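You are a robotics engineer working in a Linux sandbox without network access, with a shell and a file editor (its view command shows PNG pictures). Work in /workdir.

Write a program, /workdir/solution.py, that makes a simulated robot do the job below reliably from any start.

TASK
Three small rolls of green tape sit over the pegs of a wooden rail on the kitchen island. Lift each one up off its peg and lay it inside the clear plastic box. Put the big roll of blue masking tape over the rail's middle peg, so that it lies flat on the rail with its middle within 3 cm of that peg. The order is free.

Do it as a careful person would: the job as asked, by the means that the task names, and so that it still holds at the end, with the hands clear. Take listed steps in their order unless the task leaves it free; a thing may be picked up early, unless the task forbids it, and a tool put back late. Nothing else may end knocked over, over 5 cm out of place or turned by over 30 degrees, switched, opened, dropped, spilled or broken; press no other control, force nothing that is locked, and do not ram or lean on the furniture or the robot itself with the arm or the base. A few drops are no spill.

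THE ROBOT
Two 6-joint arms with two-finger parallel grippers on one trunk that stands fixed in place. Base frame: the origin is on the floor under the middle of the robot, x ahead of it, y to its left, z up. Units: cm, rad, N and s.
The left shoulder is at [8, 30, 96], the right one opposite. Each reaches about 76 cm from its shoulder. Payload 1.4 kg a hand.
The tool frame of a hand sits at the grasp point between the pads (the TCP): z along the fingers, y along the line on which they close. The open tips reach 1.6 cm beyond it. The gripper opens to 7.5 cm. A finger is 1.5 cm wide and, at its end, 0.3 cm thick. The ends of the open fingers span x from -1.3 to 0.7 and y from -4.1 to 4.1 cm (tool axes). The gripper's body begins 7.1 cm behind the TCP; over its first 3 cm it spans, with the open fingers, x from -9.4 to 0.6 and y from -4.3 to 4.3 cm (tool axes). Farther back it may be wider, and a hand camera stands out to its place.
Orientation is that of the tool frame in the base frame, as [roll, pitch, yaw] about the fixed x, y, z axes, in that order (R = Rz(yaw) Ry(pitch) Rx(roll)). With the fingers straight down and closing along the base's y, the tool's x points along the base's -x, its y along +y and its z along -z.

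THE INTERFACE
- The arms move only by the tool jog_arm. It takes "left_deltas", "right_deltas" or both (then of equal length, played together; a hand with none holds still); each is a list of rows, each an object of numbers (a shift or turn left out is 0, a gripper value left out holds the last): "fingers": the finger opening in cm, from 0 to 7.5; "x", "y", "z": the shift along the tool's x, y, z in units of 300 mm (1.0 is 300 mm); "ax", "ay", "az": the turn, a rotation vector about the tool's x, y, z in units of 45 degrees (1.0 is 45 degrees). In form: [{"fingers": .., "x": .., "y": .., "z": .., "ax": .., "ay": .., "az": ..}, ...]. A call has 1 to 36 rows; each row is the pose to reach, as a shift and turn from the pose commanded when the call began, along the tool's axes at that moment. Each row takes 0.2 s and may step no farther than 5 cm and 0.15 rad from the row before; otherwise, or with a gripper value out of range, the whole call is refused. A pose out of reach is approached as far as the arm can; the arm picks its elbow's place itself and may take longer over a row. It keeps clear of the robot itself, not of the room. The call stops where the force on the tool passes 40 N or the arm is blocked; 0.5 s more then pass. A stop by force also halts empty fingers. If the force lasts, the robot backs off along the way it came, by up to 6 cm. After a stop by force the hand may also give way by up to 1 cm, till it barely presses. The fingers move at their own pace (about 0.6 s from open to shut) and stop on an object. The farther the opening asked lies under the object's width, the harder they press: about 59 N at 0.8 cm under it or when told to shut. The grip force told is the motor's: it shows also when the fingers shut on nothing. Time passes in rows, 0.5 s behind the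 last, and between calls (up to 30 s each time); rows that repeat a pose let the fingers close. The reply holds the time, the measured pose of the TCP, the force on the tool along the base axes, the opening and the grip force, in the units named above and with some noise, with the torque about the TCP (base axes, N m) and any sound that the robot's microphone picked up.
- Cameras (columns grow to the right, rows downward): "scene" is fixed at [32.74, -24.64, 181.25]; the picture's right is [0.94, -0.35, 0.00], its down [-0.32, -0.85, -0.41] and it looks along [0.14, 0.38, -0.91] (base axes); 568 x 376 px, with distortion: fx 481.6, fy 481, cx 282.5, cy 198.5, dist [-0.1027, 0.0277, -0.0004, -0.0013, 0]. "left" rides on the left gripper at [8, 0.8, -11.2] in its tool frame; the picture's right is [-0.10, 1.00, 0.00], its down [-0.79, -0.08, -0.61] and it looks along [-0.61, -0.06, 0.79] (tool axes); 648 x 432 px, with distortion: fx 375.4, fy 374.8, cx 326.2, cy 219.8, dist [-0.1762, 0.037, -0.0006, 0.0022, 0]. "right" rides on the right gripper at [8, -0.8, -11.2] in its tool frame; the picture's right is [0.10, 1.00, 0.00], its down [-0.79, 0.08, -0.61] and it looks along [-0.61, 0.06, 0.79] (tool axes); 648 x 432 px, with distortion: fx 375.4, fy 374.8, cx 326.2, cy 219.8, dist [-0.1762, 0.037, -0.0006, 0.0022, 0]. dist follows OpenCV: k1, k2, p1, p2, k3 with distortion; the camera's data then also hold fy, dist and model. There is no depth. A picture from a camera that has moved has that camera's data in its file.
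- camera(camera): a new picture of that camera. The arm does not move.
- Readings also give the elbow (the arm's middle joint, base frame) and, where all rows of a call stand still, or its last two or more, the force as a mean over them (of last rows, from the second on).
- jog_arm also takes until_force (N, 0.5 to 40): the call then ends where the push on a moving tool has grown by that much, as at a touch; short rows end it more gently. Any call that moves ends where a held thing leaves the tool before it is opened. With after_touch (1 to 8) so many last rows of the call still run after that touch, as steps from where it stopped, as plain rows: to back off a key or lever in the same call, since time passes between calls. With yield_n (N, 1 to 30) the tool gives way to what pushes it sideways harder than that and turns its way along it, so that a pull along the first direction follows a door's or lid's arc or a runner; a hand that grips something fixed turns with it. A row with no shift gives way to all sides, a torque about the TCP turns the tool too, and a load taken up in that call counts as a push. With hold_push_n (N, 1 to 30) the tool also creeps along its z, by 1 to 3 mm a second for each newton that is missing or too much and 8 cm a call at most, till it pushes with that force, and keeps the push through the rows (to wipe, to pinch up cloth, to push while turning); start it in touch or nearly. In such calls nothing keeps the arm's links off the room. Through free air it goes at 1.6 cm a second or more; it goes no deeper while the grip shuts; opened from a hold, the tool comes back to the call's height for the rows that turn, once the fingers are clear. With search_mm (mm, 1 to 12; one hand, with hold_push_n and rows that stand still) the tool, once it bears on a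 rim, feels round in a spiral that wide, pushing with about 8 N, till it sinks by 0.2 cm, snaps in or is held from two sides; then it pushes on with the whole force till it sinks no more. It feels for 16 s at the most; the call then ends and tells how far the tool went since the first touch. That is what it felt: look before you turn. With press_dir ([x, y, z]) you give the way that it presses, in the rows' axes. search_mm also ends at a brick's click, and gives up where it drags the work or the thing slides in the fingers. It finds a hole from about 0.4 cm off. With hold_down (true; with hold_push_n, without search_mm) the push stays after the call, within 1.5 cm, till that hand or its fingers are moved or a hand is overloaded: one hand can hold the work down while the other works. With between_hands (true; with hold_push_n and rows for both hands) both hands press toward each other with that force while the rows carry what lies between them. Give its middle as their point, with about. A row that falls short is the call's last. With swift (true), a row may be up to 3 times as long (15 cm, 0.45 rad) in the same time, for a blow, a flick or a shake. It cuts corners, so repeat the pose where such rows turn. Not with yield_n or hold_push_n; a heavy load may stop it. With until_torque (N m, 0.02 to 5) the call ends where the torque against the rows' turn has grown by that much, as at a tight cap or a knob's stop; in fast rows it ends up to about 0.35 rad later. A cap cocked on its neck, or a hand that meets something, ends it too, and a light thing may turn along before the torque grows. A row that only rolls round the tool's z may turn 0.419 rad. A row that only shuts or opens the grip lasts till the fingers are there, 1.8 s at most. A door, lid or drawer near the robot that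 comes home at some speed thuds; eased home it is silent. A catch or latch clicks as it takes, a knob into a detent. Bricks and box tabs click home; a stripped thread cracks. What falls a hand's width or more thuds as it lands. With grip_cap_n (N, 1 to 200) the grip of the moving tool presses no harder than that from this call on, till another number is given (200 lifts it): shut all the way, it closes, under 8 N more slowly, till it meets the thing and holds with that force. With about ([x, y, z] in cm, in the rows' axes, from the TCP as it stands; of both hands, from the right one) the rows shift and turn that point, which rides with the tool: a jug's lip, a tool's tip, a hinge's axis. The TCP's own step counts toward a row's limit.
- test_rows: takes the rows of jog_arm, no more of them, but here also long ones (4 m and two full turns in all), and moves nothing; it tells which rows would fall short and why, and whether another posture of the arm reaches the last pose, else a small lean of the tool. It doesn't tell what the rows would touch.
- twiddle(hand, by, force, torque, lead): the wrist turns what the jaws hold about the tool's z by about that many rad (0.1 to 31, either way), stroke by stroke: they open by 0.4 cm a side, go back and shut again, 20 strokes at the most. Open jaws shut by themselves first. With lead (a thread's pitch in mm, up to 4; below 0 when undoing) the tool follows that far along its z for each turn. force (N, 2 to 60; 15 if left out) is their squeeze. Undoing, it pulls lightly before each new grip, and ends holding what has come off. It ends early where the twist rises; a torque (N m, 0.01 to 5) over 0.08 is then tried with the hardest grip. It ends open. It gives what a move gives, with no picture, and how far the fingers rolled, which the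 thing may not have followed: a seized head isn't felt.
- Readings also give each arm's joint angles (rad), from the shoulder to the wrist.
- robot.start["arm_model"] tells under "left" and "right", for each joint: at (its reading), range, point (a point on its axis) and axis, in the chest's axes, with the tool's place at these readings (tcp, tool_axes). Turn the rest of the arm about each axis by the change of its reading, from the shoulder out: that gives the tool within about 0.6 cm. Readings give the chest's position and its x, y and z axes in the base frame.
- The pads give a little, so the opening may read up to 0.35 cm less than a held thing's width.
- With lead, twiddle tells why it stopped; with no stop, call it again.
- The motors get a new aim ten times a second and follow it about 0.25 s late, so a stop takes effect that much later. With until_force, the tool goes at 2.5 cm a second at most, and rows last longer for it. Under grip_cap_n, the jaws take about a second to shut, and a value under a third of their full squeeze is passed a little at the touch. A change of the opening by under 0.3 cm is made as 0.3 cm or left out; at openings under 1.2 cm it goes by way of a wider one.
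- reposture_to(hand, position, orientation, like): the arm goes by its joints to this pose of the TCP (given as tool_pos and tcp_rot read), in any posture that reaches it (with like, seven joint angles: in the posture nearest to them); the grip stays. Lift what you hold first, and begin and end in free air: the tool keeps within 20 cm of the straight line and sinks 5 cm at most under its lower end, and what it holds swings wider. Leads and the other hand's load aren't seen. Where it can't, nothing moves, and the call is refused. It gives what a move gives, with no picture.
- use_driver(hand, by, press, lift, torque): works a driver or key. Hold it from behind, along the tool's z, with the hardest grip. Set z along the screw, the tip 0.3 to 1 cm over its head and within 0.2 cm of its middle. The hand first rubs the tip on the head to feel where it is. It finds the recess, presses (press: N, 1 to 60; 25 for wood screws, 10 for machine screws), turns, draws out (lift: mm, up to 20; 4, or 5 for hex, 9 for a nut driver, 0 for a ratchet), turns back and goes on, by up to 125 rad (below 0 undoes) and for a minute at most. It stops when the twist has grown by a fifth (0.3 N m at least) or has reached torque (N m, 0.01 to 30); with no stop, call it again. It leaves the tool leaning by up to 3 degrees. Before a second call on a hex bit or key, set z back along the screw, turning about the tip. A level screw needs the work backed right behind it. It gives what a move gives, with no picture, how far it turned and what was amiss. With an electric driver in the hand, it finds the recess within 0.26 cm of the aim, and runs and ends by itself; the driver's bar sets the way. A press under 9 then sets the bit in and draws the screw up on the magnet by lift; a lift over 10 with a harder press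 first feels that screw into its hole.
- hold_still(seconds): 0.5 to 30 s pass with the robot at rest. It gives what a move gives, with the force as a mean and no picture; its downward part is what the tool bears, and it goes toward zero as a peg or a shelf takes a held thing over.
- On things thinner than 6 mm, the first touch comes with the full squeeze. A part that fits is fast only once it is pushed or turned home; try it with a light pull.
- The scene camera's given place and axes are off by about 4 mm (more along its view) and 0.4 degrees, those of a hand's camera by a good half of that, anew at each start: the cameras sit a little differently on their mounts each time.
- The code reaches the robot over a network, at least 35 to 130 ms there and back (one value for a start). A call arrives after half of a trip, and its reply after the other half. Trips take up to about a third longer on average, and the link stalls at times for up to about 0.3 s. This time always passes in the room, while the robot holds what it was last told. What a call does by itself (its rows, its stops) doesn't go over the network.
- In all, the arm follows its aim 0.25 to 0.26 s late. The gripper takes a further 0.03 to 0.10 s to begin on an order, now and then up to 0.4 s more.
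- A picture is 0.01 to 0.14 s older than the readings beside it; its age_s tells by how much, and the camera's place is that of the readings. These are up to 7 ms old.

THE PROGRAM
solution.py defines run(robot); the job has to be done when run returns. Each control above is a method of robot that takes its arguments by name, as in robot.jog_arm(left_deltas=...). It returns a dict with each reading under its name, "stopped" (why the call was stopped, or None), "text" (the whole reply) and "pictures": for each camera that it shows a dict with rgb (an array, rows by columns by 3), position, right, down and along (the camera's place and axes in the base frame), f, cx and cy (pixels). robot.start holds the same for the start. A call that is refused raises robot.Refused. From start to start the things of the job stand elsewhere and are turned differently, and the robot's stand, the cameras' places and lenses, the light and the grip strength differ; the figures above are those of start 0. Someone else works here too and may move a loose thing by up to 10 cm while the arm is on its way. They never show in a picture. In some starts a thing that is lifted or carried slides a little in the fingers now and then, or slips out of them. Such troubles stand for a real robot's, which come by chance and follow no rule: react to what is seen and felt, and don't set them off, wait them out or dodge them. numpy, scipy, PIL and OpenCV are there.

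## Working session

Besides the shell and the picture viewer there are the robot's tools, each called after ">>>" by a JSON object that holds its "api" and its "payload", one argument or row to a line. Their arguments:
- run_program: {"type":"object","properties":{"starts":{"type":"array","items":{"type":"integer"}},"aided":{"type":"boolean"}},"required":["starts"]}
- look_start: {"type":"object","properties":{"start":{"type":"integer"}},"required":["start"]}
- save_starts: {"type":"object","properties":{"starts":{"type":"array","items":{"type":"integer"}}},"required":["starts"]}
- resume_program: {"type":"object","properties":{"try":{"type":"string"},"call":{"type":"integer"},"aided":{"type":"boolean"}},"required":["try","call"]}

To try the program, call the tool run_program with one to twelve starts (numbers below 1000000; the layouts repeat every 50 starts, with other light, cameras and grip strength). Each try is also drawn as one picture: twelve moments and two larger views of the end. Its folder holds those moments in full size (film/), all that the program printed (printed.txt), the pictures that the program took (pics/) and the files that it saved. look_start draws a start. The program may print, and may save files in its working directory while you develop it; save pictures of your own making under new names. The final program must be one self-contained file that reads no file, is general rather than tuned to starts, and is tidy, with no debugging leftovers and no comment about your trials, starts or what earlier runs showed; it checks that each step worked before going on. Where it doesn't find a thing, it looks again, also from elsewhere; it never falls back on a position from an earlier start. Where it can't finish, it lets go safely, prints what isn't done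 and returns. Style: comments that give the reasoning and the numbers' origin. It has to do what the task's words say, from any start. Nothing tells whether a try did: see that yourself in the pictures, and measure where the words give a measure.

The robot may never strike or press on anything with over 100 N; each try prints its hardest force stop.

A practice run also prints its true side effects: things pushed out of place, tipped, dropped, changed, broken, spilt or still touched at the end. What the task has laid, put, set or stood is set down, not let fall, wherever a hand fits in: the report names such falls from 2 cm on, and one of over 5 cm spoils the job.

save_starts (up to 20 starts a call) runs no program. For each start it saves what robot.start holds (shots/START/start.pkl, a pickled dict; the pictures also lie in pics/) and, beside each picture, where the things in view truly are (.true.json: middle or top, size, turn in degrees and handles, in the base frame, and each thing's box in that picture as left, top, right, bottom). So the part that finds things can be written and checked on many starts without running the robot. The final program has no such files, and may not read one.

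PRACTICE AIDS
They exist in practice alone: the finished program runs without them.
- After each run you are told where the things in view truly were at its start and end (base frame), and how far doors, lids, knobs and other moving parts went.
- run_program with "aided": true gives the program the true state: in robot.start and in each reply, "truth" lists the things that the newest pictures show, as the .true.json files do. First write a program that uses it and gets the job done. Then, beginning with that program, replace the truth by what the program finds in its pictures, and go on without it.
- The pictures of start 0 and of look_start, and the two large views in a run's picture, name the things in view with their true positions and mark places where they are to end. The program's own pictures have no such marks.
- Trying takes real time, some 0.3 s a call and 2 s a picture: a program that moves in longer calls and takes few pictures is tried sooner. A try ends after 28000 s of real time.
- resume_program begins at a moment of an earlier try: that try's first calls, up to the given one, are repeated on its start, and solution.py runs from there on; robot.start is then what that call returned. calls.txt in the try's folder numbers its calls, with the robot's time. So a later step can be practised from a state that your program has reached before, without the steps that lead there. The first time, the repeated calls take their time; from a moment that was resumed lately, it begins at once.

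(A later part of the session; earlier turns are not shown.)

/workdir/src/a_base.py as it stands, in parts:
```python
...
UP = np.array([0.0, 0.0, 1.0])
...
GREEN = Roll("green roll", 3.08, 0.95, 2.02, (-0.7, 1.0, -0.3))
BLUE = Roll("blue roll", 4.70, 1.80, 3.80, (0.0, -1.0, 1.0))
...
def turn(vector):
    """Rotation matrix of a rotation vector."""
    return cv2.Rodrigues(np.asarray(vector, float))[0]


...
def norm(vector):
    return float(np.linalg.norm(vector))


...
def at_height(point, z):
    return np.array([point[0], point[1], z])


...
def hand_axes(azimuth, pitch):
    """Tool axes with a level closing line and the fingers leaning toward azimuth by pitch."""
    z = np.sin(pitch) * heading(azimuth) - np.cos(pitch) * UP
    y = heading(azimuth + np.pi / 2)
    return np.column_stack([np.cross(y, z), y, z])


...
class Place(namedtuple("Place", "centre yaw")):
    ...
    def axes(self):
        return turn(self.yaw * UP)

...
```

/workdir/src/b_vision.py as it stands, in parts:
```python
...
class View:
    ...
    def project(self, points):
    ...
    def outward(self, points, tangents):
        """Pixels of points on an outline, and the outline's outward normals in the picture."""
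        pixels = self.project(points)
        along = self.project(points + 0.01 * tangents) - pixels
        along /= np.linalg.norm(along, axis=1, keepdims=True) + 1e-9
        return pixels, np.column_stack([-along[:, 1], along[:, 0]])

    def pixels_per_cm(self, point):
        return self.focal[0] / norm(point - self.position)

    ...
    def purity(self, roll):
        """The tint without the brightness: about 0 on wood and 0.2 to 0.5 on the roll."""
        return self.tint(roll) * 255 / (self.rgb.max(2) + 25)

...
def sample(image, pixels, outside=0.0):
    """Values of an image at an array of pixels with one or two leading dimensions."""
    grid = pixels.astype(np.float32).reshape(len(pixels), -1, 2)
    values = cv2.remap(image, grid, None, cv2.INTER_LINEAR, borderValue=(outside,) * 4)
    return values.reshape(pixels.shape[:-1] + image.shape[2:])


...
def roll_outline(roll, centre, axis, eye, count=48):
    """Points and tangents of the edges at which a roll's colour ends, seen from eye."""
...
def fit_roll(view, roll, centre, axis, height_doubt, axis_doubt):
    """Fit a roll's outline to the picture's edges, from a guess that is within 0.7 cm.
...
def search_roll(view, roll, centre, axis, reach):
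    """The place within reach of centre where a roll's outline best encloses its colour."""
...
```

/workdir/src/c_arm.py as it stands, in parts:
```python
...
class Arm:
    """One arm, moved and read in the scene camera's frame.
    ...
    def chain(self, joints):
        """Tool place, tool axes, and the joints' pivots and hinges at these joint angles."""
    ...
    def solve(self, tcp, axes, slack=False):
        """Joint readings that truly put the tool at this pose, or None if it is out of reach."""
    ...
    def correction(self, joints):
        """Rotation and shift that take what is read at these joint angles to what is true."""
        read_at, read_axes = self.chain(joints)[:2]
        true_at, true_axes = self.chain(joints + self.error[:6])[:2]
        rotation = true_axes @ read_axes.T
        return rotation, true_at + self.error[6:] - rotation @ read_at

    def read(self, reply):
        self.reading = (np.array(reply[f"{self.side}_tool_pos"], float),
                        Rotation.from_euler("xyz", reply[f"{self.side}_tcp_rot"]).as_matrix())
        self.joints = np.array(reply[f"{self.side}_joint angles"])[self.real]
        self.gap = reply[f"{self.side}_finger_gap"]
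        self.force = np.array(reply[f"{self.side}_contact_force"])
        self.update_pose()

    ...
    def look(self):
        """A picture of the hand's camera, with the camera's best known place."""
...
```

```bash
cd /workdir; cat > dev/lib.py <<'EOF'
import pickle,glob,sys,os
import numpy as np
np.set_printoptions(precision=2, suppress=True, linewidth=200)
def note(*a): pass
for f in sorted(glob.glob('/workdir/src/[a-z]_*.py')): exec(compile(open(f).read(),f,'exec'))
class Fake:
    def __init__(s,start): s.start=start
def things(tr,n): return [x for x in tr if x['name']==n and 'centre' in x]
EOF
cat > dev/t_cal.py <<'EOF'
exec(open('/workdir/dev/lib.py').read())
rng=np.random.default_rng(0)
def rigid_search(v,tcp,rolls):
    pur={r.name:np.clip(v.purity(r),0,.2) for r in (GREEN,BLUE)}
    mean=np.zeros(6); cov=np.diag(np.r_[[.08]*3,[1.]*3]**2); prior=np.sqrt(np.diag(cov))
    for blur in (.8,.5,.3,.2):
        S=rng.multivariate_normal(mean,cov,3000); R=Rotation.from_rotvec(S[:,:3]).as_matrix()
        score=-0.002*((S/prior)**2).sum(1)
        for roll,c in rolls:
            if (c-v.position)@v.axes[2]<4: continue
            pts,tan=roll_outline(roll,c,UP,v.position,16); _,n=v.outward(pts,tan); sc=v.pixels_per_cm(c)
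            im=cv2.GaussianBlur(pur[roll.name],(0,0),blur*sc*.6); band=n*blur*sc*.8
            P=tcp+np.einsum('nij,kj->nki',R,pts-tcp)+S[:,None,3:]
            px=v.project(P); score+=(sample(im,px-band)-sample(im,px+band)).mean(1)
        e=S[np.argsort(-score)[:40]]; mean=e[0]*.5+e.mean(0)*.5; cov=np.cov(e.T)*1.5
    return e[0]
out=[]
for d in sorted(glob.glob('runs/010_*')):
    L=pickle.load(open(d+'/log.pkl','rb')); st=L[0]; A={h:Arm(Fake(st),h) for h in('left','right')}
    rolls=[(GREEN,at_height(x['centre'],93.55)) for x in things(st['truth'],'insulating tape')]+[(BLUE,at_height(things(st['truth'],'masking tape roll')[0]['centre'],90.65))]
    for n,k,o in L[1:]:
        if n=='jog_arm':
            for a in A.values(): a.read(o)
        elif k['camera']!='scene':
            a=A[k['camera']]; a.robot.camera=lambda camera,o=o:o
            v=a.look()
            if a.tcp[2]<95: continue
            s=rigid_search(v,a.tcp,rolls); R=turn(s[:3]); seen=[]
            for roll,c in rolls:
                g=a.tcp+R@(c-a.tcp)+s[3:]; u=v.project(g)
                if not(0<u[0]<648 and -20<u[1]<400): continue
                f=fit_roll(v,roll,search_roll(v,roll,g,R@UP,1.2),R@UP,1.,.08)
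                if f.support>.6: seen.append((f,c))
            if len(seen)<2: continue
            def res(s):
                R=turn(s[:3]); return np.concatenate([np.r_[(a.tcp+R@(f.centre-a.tcp)+s[3:]-c)/.1,(R@f.axis)[:2]/.01] for f,c in seen])
            r=least_squares(res,np.zeros(6),loss='soft_l1')
            out.append((d,a.side,a.joints.copy(),a.tcp.copy(),a.axes.copy(),r.x,[(f,c) for f,c in seen]))
            print(d[9:],a.side[0],len(seen),'tcp',a.tcp.round(0),'rot(base)',np.degrees(r.x[:3]).round(1),'rot(tool)',np.degrees(r.x[:3]@a.axes).round(1),'shift',r.x[3:].round(1),'rms %.1f'%np.sqrt((r.fun**2).mean()))
pickle.dump([(d,h,j,t,ax,x,[(tuple(f),c) for f,c in s]) for d,h,j,t,ax,x,s in out],open('out/cal.pkl','wb'))
EOF
time python3 dev/t_cal.py
```

```text
start10 l 3 tcp [ 56.  -2. 103.] rot(base) [-0.6  4.   2.1] rot(tool) [ 0.2  3.  -3.4] shift [-0.2  0.8 -0.9] rms 0.4
start10 l 4 tcp [ 51.  -3. 102.] rot(base) [-0.4  3.   2.6] rot(tool) [-0.9  2.8 -2.6] shift [-0.2  0.7 -0.8] rms 0.6
start10 l 4 tcp [ 55.   4. 102.] rot(base) [-0.2  4.4  2.5] rot(tool) [ 1.1  2.5 -4.2] shift [-0.5  0.8 -0.6] rms 0.8
start10 l 4 tcp [ 44.   0. 102.] rot(base) [0.7 3.3 3.5] rot(tool) [ 0.   3.  -3.8] shift [-0.5  0.9 -0.2] rms 1.2
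start10 l 4 tcp [ 42.  -4. 101.] rot(base) [0.4 2.2 3.4] rot(tool) [-1.8  2.2 -2.8] shift [-0.5  0.7 -0.4] rms 1.4
start10 l 3 tcp [ 57.  -3. 105.] rot(base) [-0.8  3.9  1.6] rot(tool) [ 0.4  2.9 -3.1] shift [-0.3  0.5 -1.1] rms 0.4
start10 r 3 tcp [ 55.  -9. 103.] rot(base) [ 0.4  2.8 -1.7] rot(tool) [-0.1  2.4  2.3] shift [-0.2 -0.6 -0.5] rms 0.1
start10 r 4 tcp [ 53. -14. 102.] rot(base) [ 0.4  3.  -1.6] rot(tool) [-1.1  1.9  2.6] shift [-0.3 -0.4 -0.4] rms 0.3
start10 r 4 tcp [ 50.  -7. 102.] rot(base) [ 0.1  2.4 -2. ] rot(tool) [0.7 2.3 1.9] shift [-0.2 -0.6 -0.3] rms 0.4
start10 r 4 tcp [ 43.  -9. 102.] rot(base) [-0.3  2.6 -2. ] rot(tool) [-0.3  2.4  2.2] shift [-0.2 -0.7 -0.1] rms 0.5
start10 r 4 tcp [ 46. -12. 101.] rot(base) [-0.2  3.1 -1.7] rot(tool) [-1.6  1.5  2.8] shift [-0.3 -0.5 -0.1] rms 0.3
start10 r 3 tcp [ 57.  -8. 104.] rot(base) [ 0.6  2.9 -1.2] rot(tool) [-0.3  2.4  2.1] shift [-0.1 -0.6 -0.8] rms 0.1
start10 r 3 tcp [ 51. -27. 103.] rot(base) [ 0.9  2.3 -1.5] rot(tool) [-0.4  2.2  1.8] shift [-0.2 -0.1  0.1] rms 0.5
start11 l 3 tcp [ 56.   1. 103.] rot(base) [0.9 2.1 2.1] rot(tool) [-1.3  2.3 -1.7] shift [-0.2  0.5 -0.5] rms 0.4
start11 l 3 tcp [ 50.  -0. 103.] rot(base) [1.2 1.4 1.9] rot(tool) [-1.9  1.6 -1. ] shift [-0.3  0.5 -0.2] rms 0.4
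start11 l 3 tcp [ 54.   7. 102.] rot(base) [1.5 2.4 1.9] rot(tool) [-0.4  2.7 -2. ] shift [-0.3  0.3 -0.4] rms 0.5
start11 l 4 tcp [ 39.   8. 103.] rot(base) [1.4 1.3 1.9] rot(tool) [-1.1  1.8 -1.7] shift [-0.5  1.   0.1] rms 1.7
start11 l 3 tcp [ 37.   4. 102.] rot(base) [ 1.6 -0.   2.3] rot(tool) [-2.5 -0.  -1.3] shift [-0.8  0.5 -0. ] rms 2.0
start11 l 3 tcp [ 57.  -0. 104.] rot(base) [0.7 2.  2.4] rot(tool) [-1.5  2.1 -1.9] shift [-0.4  0.1 -0.6] rms 0.7
start11 l 2 tcp [ 43. -12. 102.] rot(base) [2.  1.7 3.5] rot(tool) [-2.2  2.7 -2.7] shift [-0.2  0.2 -0.4] rms 0.2
start11 r 3 tcp [ 56.  -6. 103.] rot(base) [-1.   1.1  1.5] rot(tool) [-0.6  1.4 -1.5] shift [-0.2 -0.5 -0.1] rms 0.4
start11 r 4 tcp [ 54. -11. 102.] rot(base) [-0.7  0.6  1.4] rot(tool) [-0.8  0.9 -1.2] shift [-0.2 -0.3  0. ] rms 0.6
start11 r 3 tcp [ 50.  -4. 102.] rot(base) [-1.   1.8  1.4] rot(tool) [-0.   1.9 -1.7] shift [-0.3 -0.4  0.2] rms 0.4
start11 r 4 tcp [ 40.  -1. 103.] rot(base) [-1.   0.9  1.2] rot(tool) [-0.2  1.4 -1.2] shift [-0.4 -0.5  0.2] rms 1.5
start11 r 3 tcp [ 43.  -4. 102.] rot(base) [-0.7  0.3  1.1] rot(tool) [-0.6  0.7 -0.9] shift [-0.2 -0.3  0.1] rms 0.7
start11 r 3 tcp [ 57.  -5. 104.] rot(base) [-1.2  0.7  0.8] rot(tool) [-0.1  1.1 -1.2] shift [-0.5 -0.2 -0.2] rms 0.8
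start11 r 4 tcp [ 42. -15. 103.] rot(base) [-0.5  1.1  1.1] rot(tool) [-0.4  1.1 -1.1] shift [-0.8 -0.2  0.4] rms 1.9
start18 l 3 tcp [ 56.   5. 103.] rot(base) [-2.1  0.2 -0. ] rot(tool) [ 1.5 -0.8 -1.2] shift [-0.4  0.3  0.5] rms 0.4
start18 l 3 tcp [ 50.   3. 102.] rot(base) [-2.4  0.6  0.3] rot(tool) [ 1.9  0.3 -1.6] shift [-0.5  0.   0.5] rms 0.4
start18 l 3 tcp [ 54.  10. 102.] rot(base) [-1.8 -0.1  0. ] rot(tool) [ 1.  -1.4 -0.6] shift [-0.4  0.2  0.5] rms 0.7
start18 l 4 tcp [ 39.  14. 103.] rot(base) [-2.2 -0.3  1.5] rot(tool) [ 1.2 -1.3 -2.1] shift [-1.2  0.   0.8] rms 2.1
start18 l 4 tcp [ 38.   9. 102.] rot(base) [-2.5  0.1  0.7] rot(tool) [ 1.8  0.4 -1.8] shift [-1.3 -0.1  0.7] rms 2.3
start18 l 3 tcp [ 57.   4. 104.] rot(base) [-2.  -0.3  0.7] rot(tool) [ 0.7 -1.1 -1.7] shift [-0.7 -0.1  0.5] rms 0.8
start18 l 2 tcp [ 46.  -9. 103.] rot(base) [-2.2  1.2  0.9] rot(tool) [ 1.2 -0.7 -2.3] shift [-0.5 -0.2  0.8] rms 0.4
start18 r 3 tcp [ 56.  -2. 103.] rot(base) [-1.6  7.7 -1.9] rot(tool) [-0.4  7.6  3. ] shift [-0.3 -1.8 -2.3] rms 0.2
start18 r 4 tcp [ 54.  -8. 102.] rot(base) [-1.3  8.4 -1.9] rot(tool) [-3.3  6.5  4.9] shift [-0.7 -1.3 -1.9] rms 0.3
start18 r 4 tcp [ 50.  -1. 102.] rot(base) [-2.5  6.7 -2.2] rot(tool) [2.4 7.  1.1] shift [-0.1 -2.  -1.7] rms 0.5
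start18 r 4 tcp [ 40.   4. 103.] rot(base) [-4.2  6.2 -2.6] rot(tool) [-0.2  7.4  2.9] shift [ 0.  -2.6 -0.9] rms 0.6
start18 r 3 tcp [ 44.   2. 102.] rot(base) [-3.8  7.6 -2. ] rot(tool) [-4.7  5.1  5.3] shift [-0.4 -2.3 -1.2] rms 0.3
start18 r 3 tcp [ 57.  -1. 104.] rot(base) [-1.6  7.8 -1.4] rot(tool) [-0.7  7.6  2.8] shift [-0.5 -1.5 -2.5] rms 0.1
start18 r 3 tcp [ 46. -12. 103.] rot(base) [-1.9  7.3 -2.5] rot(tool) [-0.4  7.4  2.8] shift [-0.4 -1.3 -0.6] rms 0.4
start2 l 3 tcp [ 60.   8. 103.] rot(base) [-0.4  3.5  4.1] rot(tool) [-1.8  3.1 -4. ] shift [-0.   0.6 -0.8] rms 0.2
start2 l 3 tcp [ 55.   6. 102.] rot(base) [0.4 2.1 4. ] rot(tool) [-2.8  2.2 -2.9] shift [ 0.   0.6 -0.6] rms 0.3
start2 l 3 tcp [ 58.  14. 102.] rot(base) [0.4 4.  4.6] rot(tool) [-0.9  3.3 -5.1] shift [-0.4  0.4 -0.7] rms 0.2
start2 l 3 tcp [ 47.  17. 103.] rot(base) [1.1 2.6 4.9] rot(tool) [-1.9  2.8 -4.5] shift [-0.4  0.4  0.1] rms 1.0
start2 l 4 tcp [ 47.  12. 101.] rot(base) [1.1 1.2 4.3] rot(tool) [-3.2  0.9 -3.2] shift [-0.1  0.5 -0.1] rms 0.9
start2 l 3 tcp [ 62.   8. 104.] rot(base) [-0.6  3.4  3.6] rot(tool) [-1.6  3.  -3.7] shift [-0.1  0.3 -1. ] rms 0.2
start2 l 2 tcp [ 48.  -4. 102.] rot(base) [1.7 3.  3.7] rot(tool) [-1.6  3.4 -3.3] shift [-0.1  1.2 -0.6] rms 0.2
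start2 r 3 tcp [ 61.   2. 103.] rot(base) [ 1.2 -0.4  2.2] rot(tool) [-2.3 -0.9 -0.5] shift [-0.4 -0.5  0.2] rms 0.2
start2 r 4 tcp [ 59.  -3. 102.] rot(base) [ 1.6 -0.6  2. ] rot(tool) [-1.9 -1.6 -0.8] shift [-0.5 -0.4  0.4] rms 0.5
start2 r 4 tcp [ 55.   3. 102.] rot(base) [1.5 0.3 1.7] rot(tool) [-2.2  0.   0. ] shift [-0.5 -0.1  0. ] rms 0.4
start2 r 3 tcp [ 49.   9. 102.] rot(base) [1.4 0.2 1.1] rot(tool) [-1.6 -0.8 -0. ] shift [-0.6 -0.2  0.1] rms 0.5
start2 r 3 tcp [ 53.   7. 103.] rot(base) [ 1.7 -0.4  1.1] rot(tool) [-0.9 -1.7 -0.6] shift [-0.7 -0.4  0.4] rms 0.4
start2 r 2 tcp [ 63.   3. 104.] rot(base) [ 1.  -0.8  2.4] rot(tool) [-2.3 -1.3 -0.7] shift [-0.7 -0.2  0.1] rms 0.3
start2 r 4 tcp [ 48.  -7. 102.] rot(base) [2.3 0.3 0.7] rot(tool) [-2.3 -0.9  0.1] shift [-0.7  0.1  0.4] rms 1.0
start4 l 3 tcp [ 60.  16. 104.] rot(base) [2.  0.3 2.2] rot(tool) [-2.8  0.7 -0.5] shift [-0.2  0.1  0. ] rms 0.2
start4 l 4 tcp [ 55.  13. 102.] rot(base) [ 2.4 -0.4  1.7] rot(tool) [-2.9 -0.7 -0.1] shift [-0.2 -0.1  0.2] rms 0.5
start4 l 3 tcp [ 57.  21. 102.] rot(base) [2.4 0.8 1. ] rot(tool) [-1.8  2.  -0. ] shift [-0.2  0.1  0.1] rms 0.7
start4 l 3 tcp [ 48.  28. 103.] rot(base) [2.5 0.4 1.2] rot(tool) [-2.7  0.5 -0.3] shift [-0.4 -0.1  0.3] rms 0.7
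start4 l 3 tcp [ 49.  23. 102.] rot(base) [ 2.6 -0.3  1.3] rot(tool) [-2.4 -1.6 -0.2] shift [-0.2 -0.   0.4] rms 0.6
start4 l 3 tcp [ 62.  16. 104.] rot(base) [1.6 0.1 2.5] rot(tool) [-2.9  0.5 -0.7] shift [-0.2  0.  -0.2] rms 0.2
start4 l 2 tcp [ 48.   3. 102.] rot(base) [ 2.7 -0.5  1.7] rot(tool) [-3.   1.1 -0.3] shift [-0.2  0.3  0.3] rms 0.2
start4 r 2 tcp [ 61.  10. 104.] rot(base) [1.1 0.7 0.1] rot(tool) [-0.6 -0.1  1.2] shift [-0.5 -0.8 -0.1] rms 0.3
start4 r 4 tcp [ 61.   5. 102.] rot(base) [ 0.6  1.1 -0.4] rot(tool) [-0.3  0.1  1.3] shift [-0.4 -0.2 -0.1] rms 0.5
start4 r 4 tcp [ 55.  11. 103.] rot(base) [ 1.3  0.3 -0.9] rot(tool) [ 0.2 -0.1  1.6] shift [-0.4 -0.1 -0. ] rms 0.4
start4 r 2 tcp [ 50.  21. 103.] rot(base) [0.8 1.  0.6] rot(tool) [-1.1  0.   0.9] shift [-0.4 -0.7 -0.1] rms 0.2
start4 r 4 tcp [ 48.  -1. 103.] rot(base) [ 0.6  0.4 -1.8] rot(tool) [ 0.2 -0.1  1.9] shift [-0.8  0.1  0.4] rms 1.3
start5 l 3 tcp [ 55.  15. 103.] rot(base) [ 0.8 -0.1 -1. ] rot(tool) [-0.1  0.1  1.3] shift [-0.3  0.2  0.2] rms 0.2
start5 l 3 tcp [ 50.  12. 102.] rot(base) [ 0.9  0.4 -1.1] rot(tool) [-0.1  0.4  1.4] shift [-0.5  0.1  0.3] rms 0.3
start5 l 3 tcp [ 52.  20. 102.] rot(base) [ 0.4 -0.4 -1.4] rot(tool) [ 0.  -0.   1.5] shift [-0.1  0.2  0.3] rms 0.3
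start5 l 3 tcp [ 39.  27. 103.] rot(base) [ 0.3 -0.6 -1. ] rot(tool) [ 0.  -0.6  1.1] shift [-1.  -0.   0.5] rms 1.7
start5 l 4 tcp [ 40.  22. 102.] rot(base) [ 0.6  0.1 -1.1] rot(tool) [ 0.  -0.2  1.2] shift [-0.9 -0.   0.5] rms 1.4
start5 l 3 tcp [ 57.  14. 104.] rot(base) [ 1.  -0.6 -0.5] rot(tool) [-0.4 -0.3  1.2] shift [-0.5 -0.   0.1] rms 0.7
start5 r 3 tcp [ 56.   9. 104.] rot(base) [-0.   1.6 -0.7] rot(tool) [0.  1.3 1.1] shift [-0.3 -0.7 -0.5] rms 0.6
start5 r 4 tcp [ 56.   3. 103.] rot(base) [-0.6  1.9 -0.7] rot(tool) [-0.2  1.5  1.4] shift [-0.3 -0.4 -0.3] rms 1.2
start5 r 3 tcp [ 51.   9. 102.] rot(base) [-0.2  1.7 -0.5] rot(tool) [0.2 1.7 0.6] shift [-0.5 -0.6 -0.2] rms 0.6
start5 r 3 tcp [ 42.  19. 103.] rot(base) [-0.9  1.4 -1.5] rot(tool) [0.7 1.5 1.4] shift [-0.5 -0.6 -0.4] rms 1.0
start5 r 2 tcp [ 46.  18. 103.] rot(base) [-1.4  2.  -1. ] rot(tool) [0.1 1.5 2.2] shift [-0.3 -0.6 -0.5] rms 0.4
start5 r 2 tcp [ 58.  10. 103.] rot(base) [-0.3  1.8  0.7] rot(tool) [-1.   1.6  0.4] shift [-0.2 -0.4 -0.7] rms 0.5
start5 r 3 tcp [ 44. -10. 102.] rot(base) [-0.8  1.3 -2.6] rot(tool) [1.  1.5 2.4] shift [-1.5 -0.2  0.6] rms 2.5
start6 l 3 tcp [ 60.  16. 103.] rot(base) [ 2.8  5.9 -2. ] rot(tool) [0.4 6.4 2.3] shift [-0.3  0.9 -1.8] rms 0.2
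start6 l 4 tcp [ 55.  13. 103.] rot(base) [ 3.4  6.3 -2. ] rot(tool) [-2.1  6.   3.8] shift [-0.5  1.2 -1.5] rms 0.6
start6 l 4 tcp [ 57.  20. 102.] rot(base) [ 1.6  5.4 -2.3] rot(tool) [2.7 5.4 0.9] shift [-0.5  0.4 -1.4] rms 0.7
start6 l 4 tcp [ 46.  15. 103.] rot(base) [ 2.3  5.5 -2.1] rot(tool) [0.5 6.  2. ] shift [-0.3  1.  -0.4] rms 1.3
start6 l 4 tcp [ 45.  10. 102.] rot(base) [ 3.9  6.  -2.4] rot(tool) [-3.5  4.9  4.5] shift [-0.7  1.3 -0.8] rms 1.6
start6 l 3 tcp [ 62.  15. 104.] rot(base) [ 3.3  6.8 -2.1] rot(tool) [0.5 7.4 2.5] shift [-0.5  0.6 -2.7] rms 0.2
start6 r 3 tcp [ 61.   9. 103.] rot(base) [0.5 3.1 0.3] rot(tool) [-1.3  2.2  1.9] shift [ 0.  -0.9 -1.1] rms 0.3
start6 r 4 tcp [ 60.   4. 102.] rot(base) [0.4 3.8 0. ] rot(tool) [-1.7  1.8  2.8] shift [-0.3 -0.8 -0.7] rms 0.3
start6 r 3 tcp [ 55.  10. 101.] rot(base) [0.4 3.  0.3] rot(tool) [-0.9  2.8  0.9] shift [ 0.1 -0.9 -1. ] rms 0.4
start6 r 4 tcp [ 47.   7. 102.] rot(base) [ 0.2  3.4 -0.8] rot(tool) [-1.4  2.4  2.2] shift [-0.5 -0.8 -0.6] rms 1.3
start6 r 4 tcp [ 51.   5. 102.] rot(base) [ 0.1  3.8 -0.5] rot(tool) [-2.1  0.8  3.1] shift [-0.4 -1.  -0.4] rms 0.9
start6 r 3 tcp [ 51.  -7. 102.] rot(base) [ 1.2  2.7 -2.2] rot(tool) [-0.9  1.8  3.1] shift [-0.8 -0.4 -0.2] rms 2.2
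start8 l 3 tcp [ 55.  25. 103.] rot(base) [ 2.2  0.6 -5.1] rot(tool) [0.5 0.9 5.5] shift [-0.3  0.3  0.3] rms 0.2
start8 l 3 tcp [ 50.  21. 103.] rot(base) [ 2.9  2.1 -4.8] rot(tool) [-0.1  1.4  5.8] shift [-0.5  0.1  0.3] rms 0.3
start8 l 4 tcp [ 51.  29. 102.] rot(base) [ 1.1 -0.3 -5.5] rot(tool) [0.9 0.2 5.5] shift [-0.2  0.1  0.4] rms 0.5
start8 l 3 tcp [ 35.  21. 103.] rot(base) [ 1.5 -0.5 -5.2] rot(tool) [ 0.3 -0.   5.4] shift [-0.9  0.2  0.4] rms 1.6
start8 l 4 tcp [ 35.  16. 102.] rot(base) [ 2.7  1.1 -5.1] rot(tool) [-0.1  0.3  5.9] shift [-1.3  0.1  0.3] rms 1.9
start8 l 3 tcp [ 56.  24. 104.] rot(base) [ 3.7  0.3 -4.9] rot(tool) [0.9 0.7 6. ] shift [-0.4  0.2  0.1] rms 0.3
start8 r 3 tcp [ 57.  13. 103.] rot(base) [-3.8  1.3  1.1] rot(tool) [-0.8  4.  -1. ] shift [ 0.6 -1.  -1.9] rms 0.5
start8 r 3 tcp [ 51.  19. 101.] rot(base) [-5.8  1.5  1.3] rot(tool) [ 0.8  3.7 -4.8] shift [ 0.4 -1.2 -1.9] rms 0.3
start8 r 3 tcp [ 38.  12. 102.] rot(base) [-4.5  0.9  1.9] rot(tool) [ 0.7  4.1 -2.7] shift [ 0.  -1.5 -1. ] rms 1.3
start8 r 4 tcp [ 42.  10. 102.] rot(base) [-3.4  1.   1.6] rot(tool) [-1.6  3.5 -0.7] shift [-0.  -1.1 -1.1] rms 0.5
start8 r 4 tcp [ 47.   1. 103.] rot(base) [-3.7  1.9  2.3] rot(tool) [ 0.4  3.8 -2.8] shift [-0.3 -1.2 -0.8] rms 3.1
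real	0m42.773s
user	0m42.840s
sys	0m1.002s
```

```bash
cd /workdir; cat > dev/t_cal2.py <<'EOF'
exec(open('/workdir/dev/lib.py').read())
D=pickle.load(open('out/cal.pkl','rb'))
keys=sorted({(d[0],d[1]) for d in D}); allr=[];E=[]
for d,h in keys:
    st=pickle.load(open(d+'/log.pkl','rb'))[0]; a=Arm(Fake(st),h); V=[x for x in D if x[:2]==(d,h)]
    def res(e,detail=False):
        a.error=np.r_[e,0,0,0]; r=[]
        for _,_,j,tcp,ax,x,S in V:
            R,t=a.correction(j); cam=tcp+ax@[8,0,-11.2]
            for (c,axis,sup),k in S:
                dist=norm(c-cam); m=R@c+t-k; u=(k-R@cam-t)/dist
                if detail: r.append([dist,k[2]<92,m@u,*m,*np.degrees((R@axis)[:2])])
                else: r+=list(m/(0.2*(dist/18)**2))+list((R@axis)[:2]/.015)
        return np.array(r) if detail else np.r_[r,e/.06]
    e=least_squares(res,np.zeros(6),loss='soft_l1').x; E.append(e); allr.append(res(e,True))
    print(d[9:],h[0],np.degrees(e).round(1))
print('rms deg',np.degrees(np.sqrt((np.array(E)**2).mean(0))))
R=np.vstack(allr)
for blue in (0,1):
  for lo,hi in ((0,19),(19,22),(22,26),(26,32),(32,60)):
    r=R[(R[:,0]>=lo)&(R[:,0]<hi)&(R[:,1]==blue)]
    if len(r): print(blue,lo,hi,len(r),'mean',r[:,2:].mean(0),'sd',r[:,2:].std(0))
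print(a.pivots,a.hinges,a.tool[0],a.limits,sep='\n')
EOF
python3 dev/t_cal2.py
```

```text
start10 l [-0.7  1.9 -2.9  4.  -0.4  3.2]
start10 r [-0.7  1.5 -2.3  3.1 -0.4  1.8]
start11 l [ 0.2  1.2 -2.1  3.1  1.5  2. ]
start11 r [-0.2  0.7 -1.8  2.4 -0.4 -1.4]
start18 l [-0.4 -1.5  1.3 -0.4 -1.7  1.1]
start18 r [-1.6  6.4 -9.7 10.6 -0.7  2.7]
start2 l [-0.2  3.2 -5.2  5.1  1.7  3.8]
start2 r [-0.6 -3.5  6.1 -3.4 -2.6 -0.7]
start4 l [ 0.9  0.6 -1.4  1.6  3.1  0.8]
start4 r [-0.  -1.9  3.5 -1.4 -0.1  1.4]
start5 l [ 0.1 -0.6  0.3  0.5 -0.  -1.5]
start5 r [-0.2 -0.3  0.4  1.5  0.2  1.1]
start6 l [-0.6  6.6 -9.9  9.6 -0.4 -2.6]
start6 r [-1.1  0.5 -0.6  2.4 -1.8  1.4]
start8 l [ 0.2 -0.1 -0.7  1.5 -0.5 -5.7]
start8 r [-0.5  2.7 -3.6  5.2  0.6 -2.7]
rms deg [0.65 2.84 4.39 4.5  1.35 2.46]
0 0 19 1 mean [-0.12 -0.13  0.04  0.05  0.36  0.37] sd [0. 0. 0. 0. 0. 0.]
0 19 22 17 mean [-0.09 -0.04 -0.    0.06  0.16  0.09] sd [0.1  0.13 0.17 0.11 0.54 0.44]
0 22 26 58 mean [-0.06 -0.04  0.01  0.04  0.01 -0.  ] sd [0.12 0.13 0.17 0.13 0.39 0.19]
0 26 32 102 mean [ 0.04  0.02 -0.02 -0.03 -0.15  0.01] sd [0.13 0.16 0.14 0.1  0.24 0.21]
0 32 60 106 mean [ 0.35  0.23 -0.04 -0.27 -0.26 -0.07] sd [0.35 0.3  0.28 0.25 0.27 0.42]
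1 19 22 3 mean [-0.07 -0.24 -0.04 -0.08  0.09  0.16] sd [0.07 0.14 0.08 0.09 0.31 0.15]
1 22 26 9 mean [ 0.05 -0.1   0.1  -0.04  0.23 -0.  ] sd [0.11 0.11 0.17 0.11 0.13 0.27]
1 26 32 32 mean [ 0.01 -0.14  0.07 -0.05  0.51  0.07] sd [0.17 0.12 0.23 0.15 0.28 0.19]
1 32 60 10 mean [ 0.03 -0.02 -0.04 -0.14  0.3   0.16] sd [0.08 0.16 0.14 0.22 0.22 0.19]
[[  6.01 -30.    91.89]
 [  8.01 -29.99  95.98]
 [ 11.63 -29.97 122.13]
 [ 34.95 -29.84 112.5 ]
 [ 38.96 -29.82 105.13]
 [ 35.05 -29.86 101.57]]
[[ 0.    0.    1.  ]
 [-0.01  1.    0.  ]
 [-0.01  1.    0.  ]
 [-0.01  1.    0.  ]
 [-1.   -0.01 -0.01]
 [ 0.01 -0.   -1.  ]]
[ 30.77 -29.96  88.43]
[[-2.51  2.95]
 [-1.47  1.99]
 [ 0.6   2.98]
 [-1.47  1.47]
 [ 0.1   3.04]
 [-1.99  1.99]]
```

```bash
cd /workdir; cat > dev/t_cal3.py <<'EOF'
exec(open('/workdir/dev/lib.py').read())
D=pickle.load(open('out/cal.pkl','rb'))
keys=sorted({(d[0],d[1]) for d in D})
arms={k:Arm(Fake(pickle.load(open(k[0]+'/log.pkl','rb'))[0]),k[1]) for k in keys}
def per(k,g,e,detail=False):
    a=arms[k]; r=[]
    for x in D:
        if x[:2]!=k: continue
        _,_,j,tcp,ax,_,S=x
        a.error=np.r_[e[3],e[4],e[5],0,0,0,0,0,0]; R,t=a.correction(j)
        W=turn(ax@e[:3]); piv=tcp+ax@g[:3]; cam=tcp+ax@[8,0,-11.2]
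        for (c,axis,sup),kn in S:
            dist=norm(c-cam)
            if dist>33: continue
            m=R@(piv+W@(c-piv))+t-kn+g[3:6]; n=(R@W@axis)[:2]
            r.append(np.r_[m,np.degrees(n)] if detail else np.r_[m/(0.15*(dist/24)**2),n/.008])
    return np.array(r) if detail else np.r_[np.concatenate(r),e[:3]/.06,e[3:]/.01]
def allres(p): return np.concatenate([per(k,p[:6],p[6+6*i:12+6*i]) for i,k in enumerate(keys)])
p=np.r_[0,0,-17,0,0,0,np.zeros(6*len(keys))]
for it in range(3):
    for i,k in enumerate(keys): p[6+6*i:12+6*i]=least_squares(lambda e:per(k,p[:6],e),p[6+6*i:12+6*i]).x
    p[:6]=least_squares(lambda g:allres(np.r_[g,p[6:]]),p[:6]).x
print('pivot',p[:3],'shift',p[3:6])
E=np.degrees(p[6:].reshape(-1,6)); print(E.round(1)); print('mean',E.mean(0),'sd',E.std(0))
R=np.vstack([per(k,p[:6],p[6+6*i:12+6*i],True) for i,k in enumerate(keys)]); print(R.std(0),np.abs(R).max(0))
EOF
time python3 dev/t_cal3.py
```

```text
pivot [-0.18 -1.4  -4.05] shift [-0.11  0.08  0.04]
[[ 0.2  1.3 -3.2 -0.4 -0.3  1.7]
 [-0.5  1.   1.7 -0.6 -0.2  1.3]
 [-1.9  1.1 -2.3  0.2 -0.1  0.9]
 [-0.   0.9 -0.9 -0.1 -0.5  0.8]
 [ 0.9  0.  -2.   0.2 -0.9  0.3]
 [-1.2  2.7  2.4 -1.5 -0.7  4.7]
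 [-1.8  1.4 -3.9 -0.1  0.5  0.5]
 [-2.1 -0.8 -0.7 -0.2 -1.1  1.4]
 [-2.3 -0.2 -0.1  0.2 -0.2  0.5]
 [-0.5 -0.3  1.3 -0.2 -0.9  1.5]
 [-0.4  0.   0.9  0.2 -0.6  0.6]
 [ 0.3  0.7  1.3 -0.2 -0.8  1.8]
 [ 0.1  2.7  2.6 -0.6  0.5  2.6]
 [-1.9  0.6  1.4 -0.8 -0.6  2.2]
 [ 0.2  0.5  5.4 -0.  -0.9  0.9]
 [-0.2  1.5 -3.1 -0.9  0.1  2.3]]
mean [-0.7   0.82  0.05 -0.31 -0.43  1.48] sd [0.98 0.95 2.45 0.47 0.46 1.07]
[0.19 0.22 0.25 0.65 0.57] [0.79 0.98 0.98 1.9  2.02]
real	0m4.414s
user	0m4.319s
sys	0m0.149s
```

```bash
cd /workdir; python3 - <<'EOF'
import re
s=open('dev/t_cal3.py').read()
s=s[:s.index('for it in range(3)')]+'''
def J(p):
    base=[per(k,p[:6],p[6+6*i:12+6*i]) for i,k in enumerate(keys)]; n=np.cumsum([0]+[len(b) for b in base]); M=np.zeros((n[-1],len(p)))
    for i,k in enumerate(keys):
        for j in range(12):
            v=np.r_[p[:6],p[6+6*i:12+6*i]]; v[j]+=1e-4
            M[n[i]:n[i+1], j if j<6 else 6*i+j]=(per(k,v[:6],v[6:])-base[i])/1e-4
    return M
r=least_squares(allres,p,J,max_nfev=15,x_scale='jac'); p=r.x; print(r.cost)
'''+s[s.index("print('pivot'"):]
open('dev/t_cal3.py','w').write(s)
EOF
time python3 dev/t_cal3.py
```

```text
20982.10327739569
pivot [  0.27   0.21 -16.44] shift [-0. -0. -0.]
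[[-0.  0. -0. -0.  0.  0.]
 [-0.  0.  0. -0.  0.  0.]
 [-0.  0. -0. -0.  0.  0.]
 [ 0.  0. -0. -0.  0.  0.]
 [ 0. -0. -0.  0. -0. -0.]
 [ 0.  0.  0. -0.  0.  0.]
 [-0.  0. -0. -0.  0.  0.]
 [-0. -0.  0.  0. -0. -0.]
 [-0.  0.  0. -0.  0.  0.]
 [-0.  0.  0.  0.  0.  0.]
 [-0.  0.  0.  0. -0. -0.]
 [-0.  0.  0. -0.  0.  0.]
 [-0.  0.  0. -0.  0.  0.]
 [-0.  0.  0. -0.  0.  0.]
 [-0.  0.  0.  0.  0.  0.]
 [ 0.  0. -0. -0.  0.  0.]]
mean [-0.  0.  0. -0.  0.  0.] sd [0. 0. 0. 0. 0. 0.]
[0.4  1.02 1.14 2.32 1.84] [1.78 3.58 4.32 8.44 5.87]
real	0m1.076s
user	0m1.243s
sys	0m0.118s
```

```bash
cd /workdir; sed -i 's/^r=least_squares(allres.*/for _ in range(12):\n    M=J(p); r=allres(p); p=p-np.linalg.solve(M.T@M+1e-2*np.eye(len(p)),M.T@r)\nprint((allres(p)**2).sum())/' dev/t_cal3.py; time python3 dev/t_cal3.py
```

```text
1539.365108010893
pivot [-5.16 -1.51 18.28] shift [-0.33 -0.21  1.06]
[[ 0.4  0.3 -3.1 -0.9  0.6  2.1]
 [-0.5  0.2  1.7 -0.4  1.3  0.9]
 [-1.3  0.1 -1.8 -1.   0.8  1.3]
 [-0.1  0.  -1.1  0.1  1.   0.3]
 [ 1.1 -1.  -1.8  0.1  0.2  0.1]
 [-0.8  1.5  2.7 -1.2  0.5  5.3]
 [-1.4  0.5 -3.6 -1.3  1.4  0.9]
 [-1.  -1.3  0.1  0.4  0.2  0.2]
 [-2.  -0.8  0.2 -0.9  1.  -0.1]
 [-0.4 -0.8  1.4 -0.   0.5  0.5]
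 [-0.  -0.9  1.3 -0.2  0.7  0.1]
 [ 0.1 -0.1  1.  -0.3  0.7  1.1]
 [ 0.3  1.5  2.6 -0.6  1.4  3.5]
 [-1.2 -0.1  1.8 -0.3  0.8  1.4]
 [ 0.3 -0.5  5.4  0.3  0.5  0.6]
 [ 0.   0.7 -3.  -0.7  1.6  1.8]]
mean [-0.42 -0.05  0.25 -0.44  0.83  1.26] sd [0.8  0.8  2.4  0.52 0.41 1.37]
[0.15 0.2  0.21 0.57 0.39] [0.57 1.03 0.9  1.87 1.26]
real	0m4.260s
user	0m5.476s
sys	0m0.135s
```

```bash
cd /workdir; python3 - <<'EOF'
s=open('dev/t_cal2.py').read()
s=s.replace("print(d[9:],h[0],np.degrees(e).round(1))","""a.error=np.r_[e,0,0,0]; o=[]
    for p in ([30,30,88.5],[45,30,90],[40,15,95],[30,30,103]):
        a.error*=0; p=np.array(p)*[1,1 if h=='left' else -1,1]; j=a.solve(p,hand_axes(0,0),True); a.error[:6]=e
        if j is not None: o.append((a.chain(j+e)[0]-p).round(1))
    print(d[9:],h[0],np.degrees(e).round(1),*o)""").replace("e/.06","e/.2").replace("dist=norm(c-cam);","dist=norm(c-cam)\n                if dist>33: continue\n                pass;")
s=s[:s.index("R=np.vstack")]
exec(s)
EOF
```

```text
start10 l [-0.7  2.2 -3.4  4.2 -0.3  3.2] [-0.  -0.   0.6] [-0.4  0.1  0.2] [-0.2  0.2  0.3]
start10 r [-0.7  1.6 -2.4  3.1 -0.5  1.8] [-0.1 -0.   0.4] [-0.3 -0.2  0.1] [-0.2 -0.3  0.2]
start11 l [ 0.3  1.5 -2.6  3.3  1.9  2.3] [-0.1  0.2  0.5] [-0.3  0.1  0.2] [-0.2  0.3  0.2]
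start11 r [-0.1  0.7 -1.6  2.2 -0.3 -1.3] [-0.1 -0.1  0.4] [-0.2 -0.1  0.3] [-0.2 -0.2  0.3]
start18 l [-0.3 -1.8  2.1 -1.  -1.4  1.4] [-0.6 -0.4 -0.1] [-0.4 -0.3  0.3] [-0.5 -0.2  0.3]
start18 r [ -1.6   7.8 -12.4  12.1  -0.7   2.7] [ 1.2 -0.3  2. ] [-0.3 -0.6  0.4] [ 0.1 -0.6  0.7]
start2 l [-0.1  3.7 -6.3  5.6  1.8  4. ] [0.8 0.3 1. ] [0.2 0.3 0.3] [0.3 0.2 0.4] [0.2 0.3 1.2]
start2 r [-0.6 -3.9  7.2 -4.1 -2.5 -0.7] [-2.   0.4 -1.2] [-1.3  0.3 -0.4] [-1.2 -0.2 -0.5] [-1.2  0.4 -1.4]
start4 l [ 0.9  0.6 -1.4  1.5  3.1  0.8] [0.1 0.5 0.4] [-0.1  0.2  0.3] [0.  0.3 0.2]
start4 r [-0.  -2.4  4.7 -2.3 -0.   1.4] [-1.5  0.1 -0.8] [-1.   0.1 -0.3] [-0.9 -0.2 -0.4]
start5 l [ 0.2 -0.8  0.7  0.1  0.1 -1.3] [-0.4  0.1  0.1] [-0.3  0.   0.3] [-0.3  0.1  0.2]
start5 r [-0.2 -0.4  0.8  1.2  0.3  1.2] [-0.9 -0.1 -0. ] [-0.8 -0.1  0.1] [-0.7 -0.4  0. ]
start6 l [ -0.6   7.5 -11.6  10.4  -0.3  -2.6] [1.4 0.3 1.7] [0.1 0.5 0.1] [0.2 0.4 0.4]
start6 r [-1.1  0.5 -0.4  2.3 -1.9  1.4] [-0.8  0.2  0.1] [-0.8 -0.1  0. ] [-0.6 -0.3  0.1]
start8 l [ 0.1 -0.1 -0.7  1.5 -0.6 -5.8] [-0.2  0.2  0.4] [-0.3  0.2  0.4] [-0.4  0.3  0.4]
start8 r [-0.6  3.4 -5.   5.8  0.5 -2.8] [ 0.  -0.6  0.8] [-0.5 -0.7  0.1] [-0.3 -0.8  0.2]
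rms deg [0.66 3.34 5.37 4.98 1.36 2.52]
```

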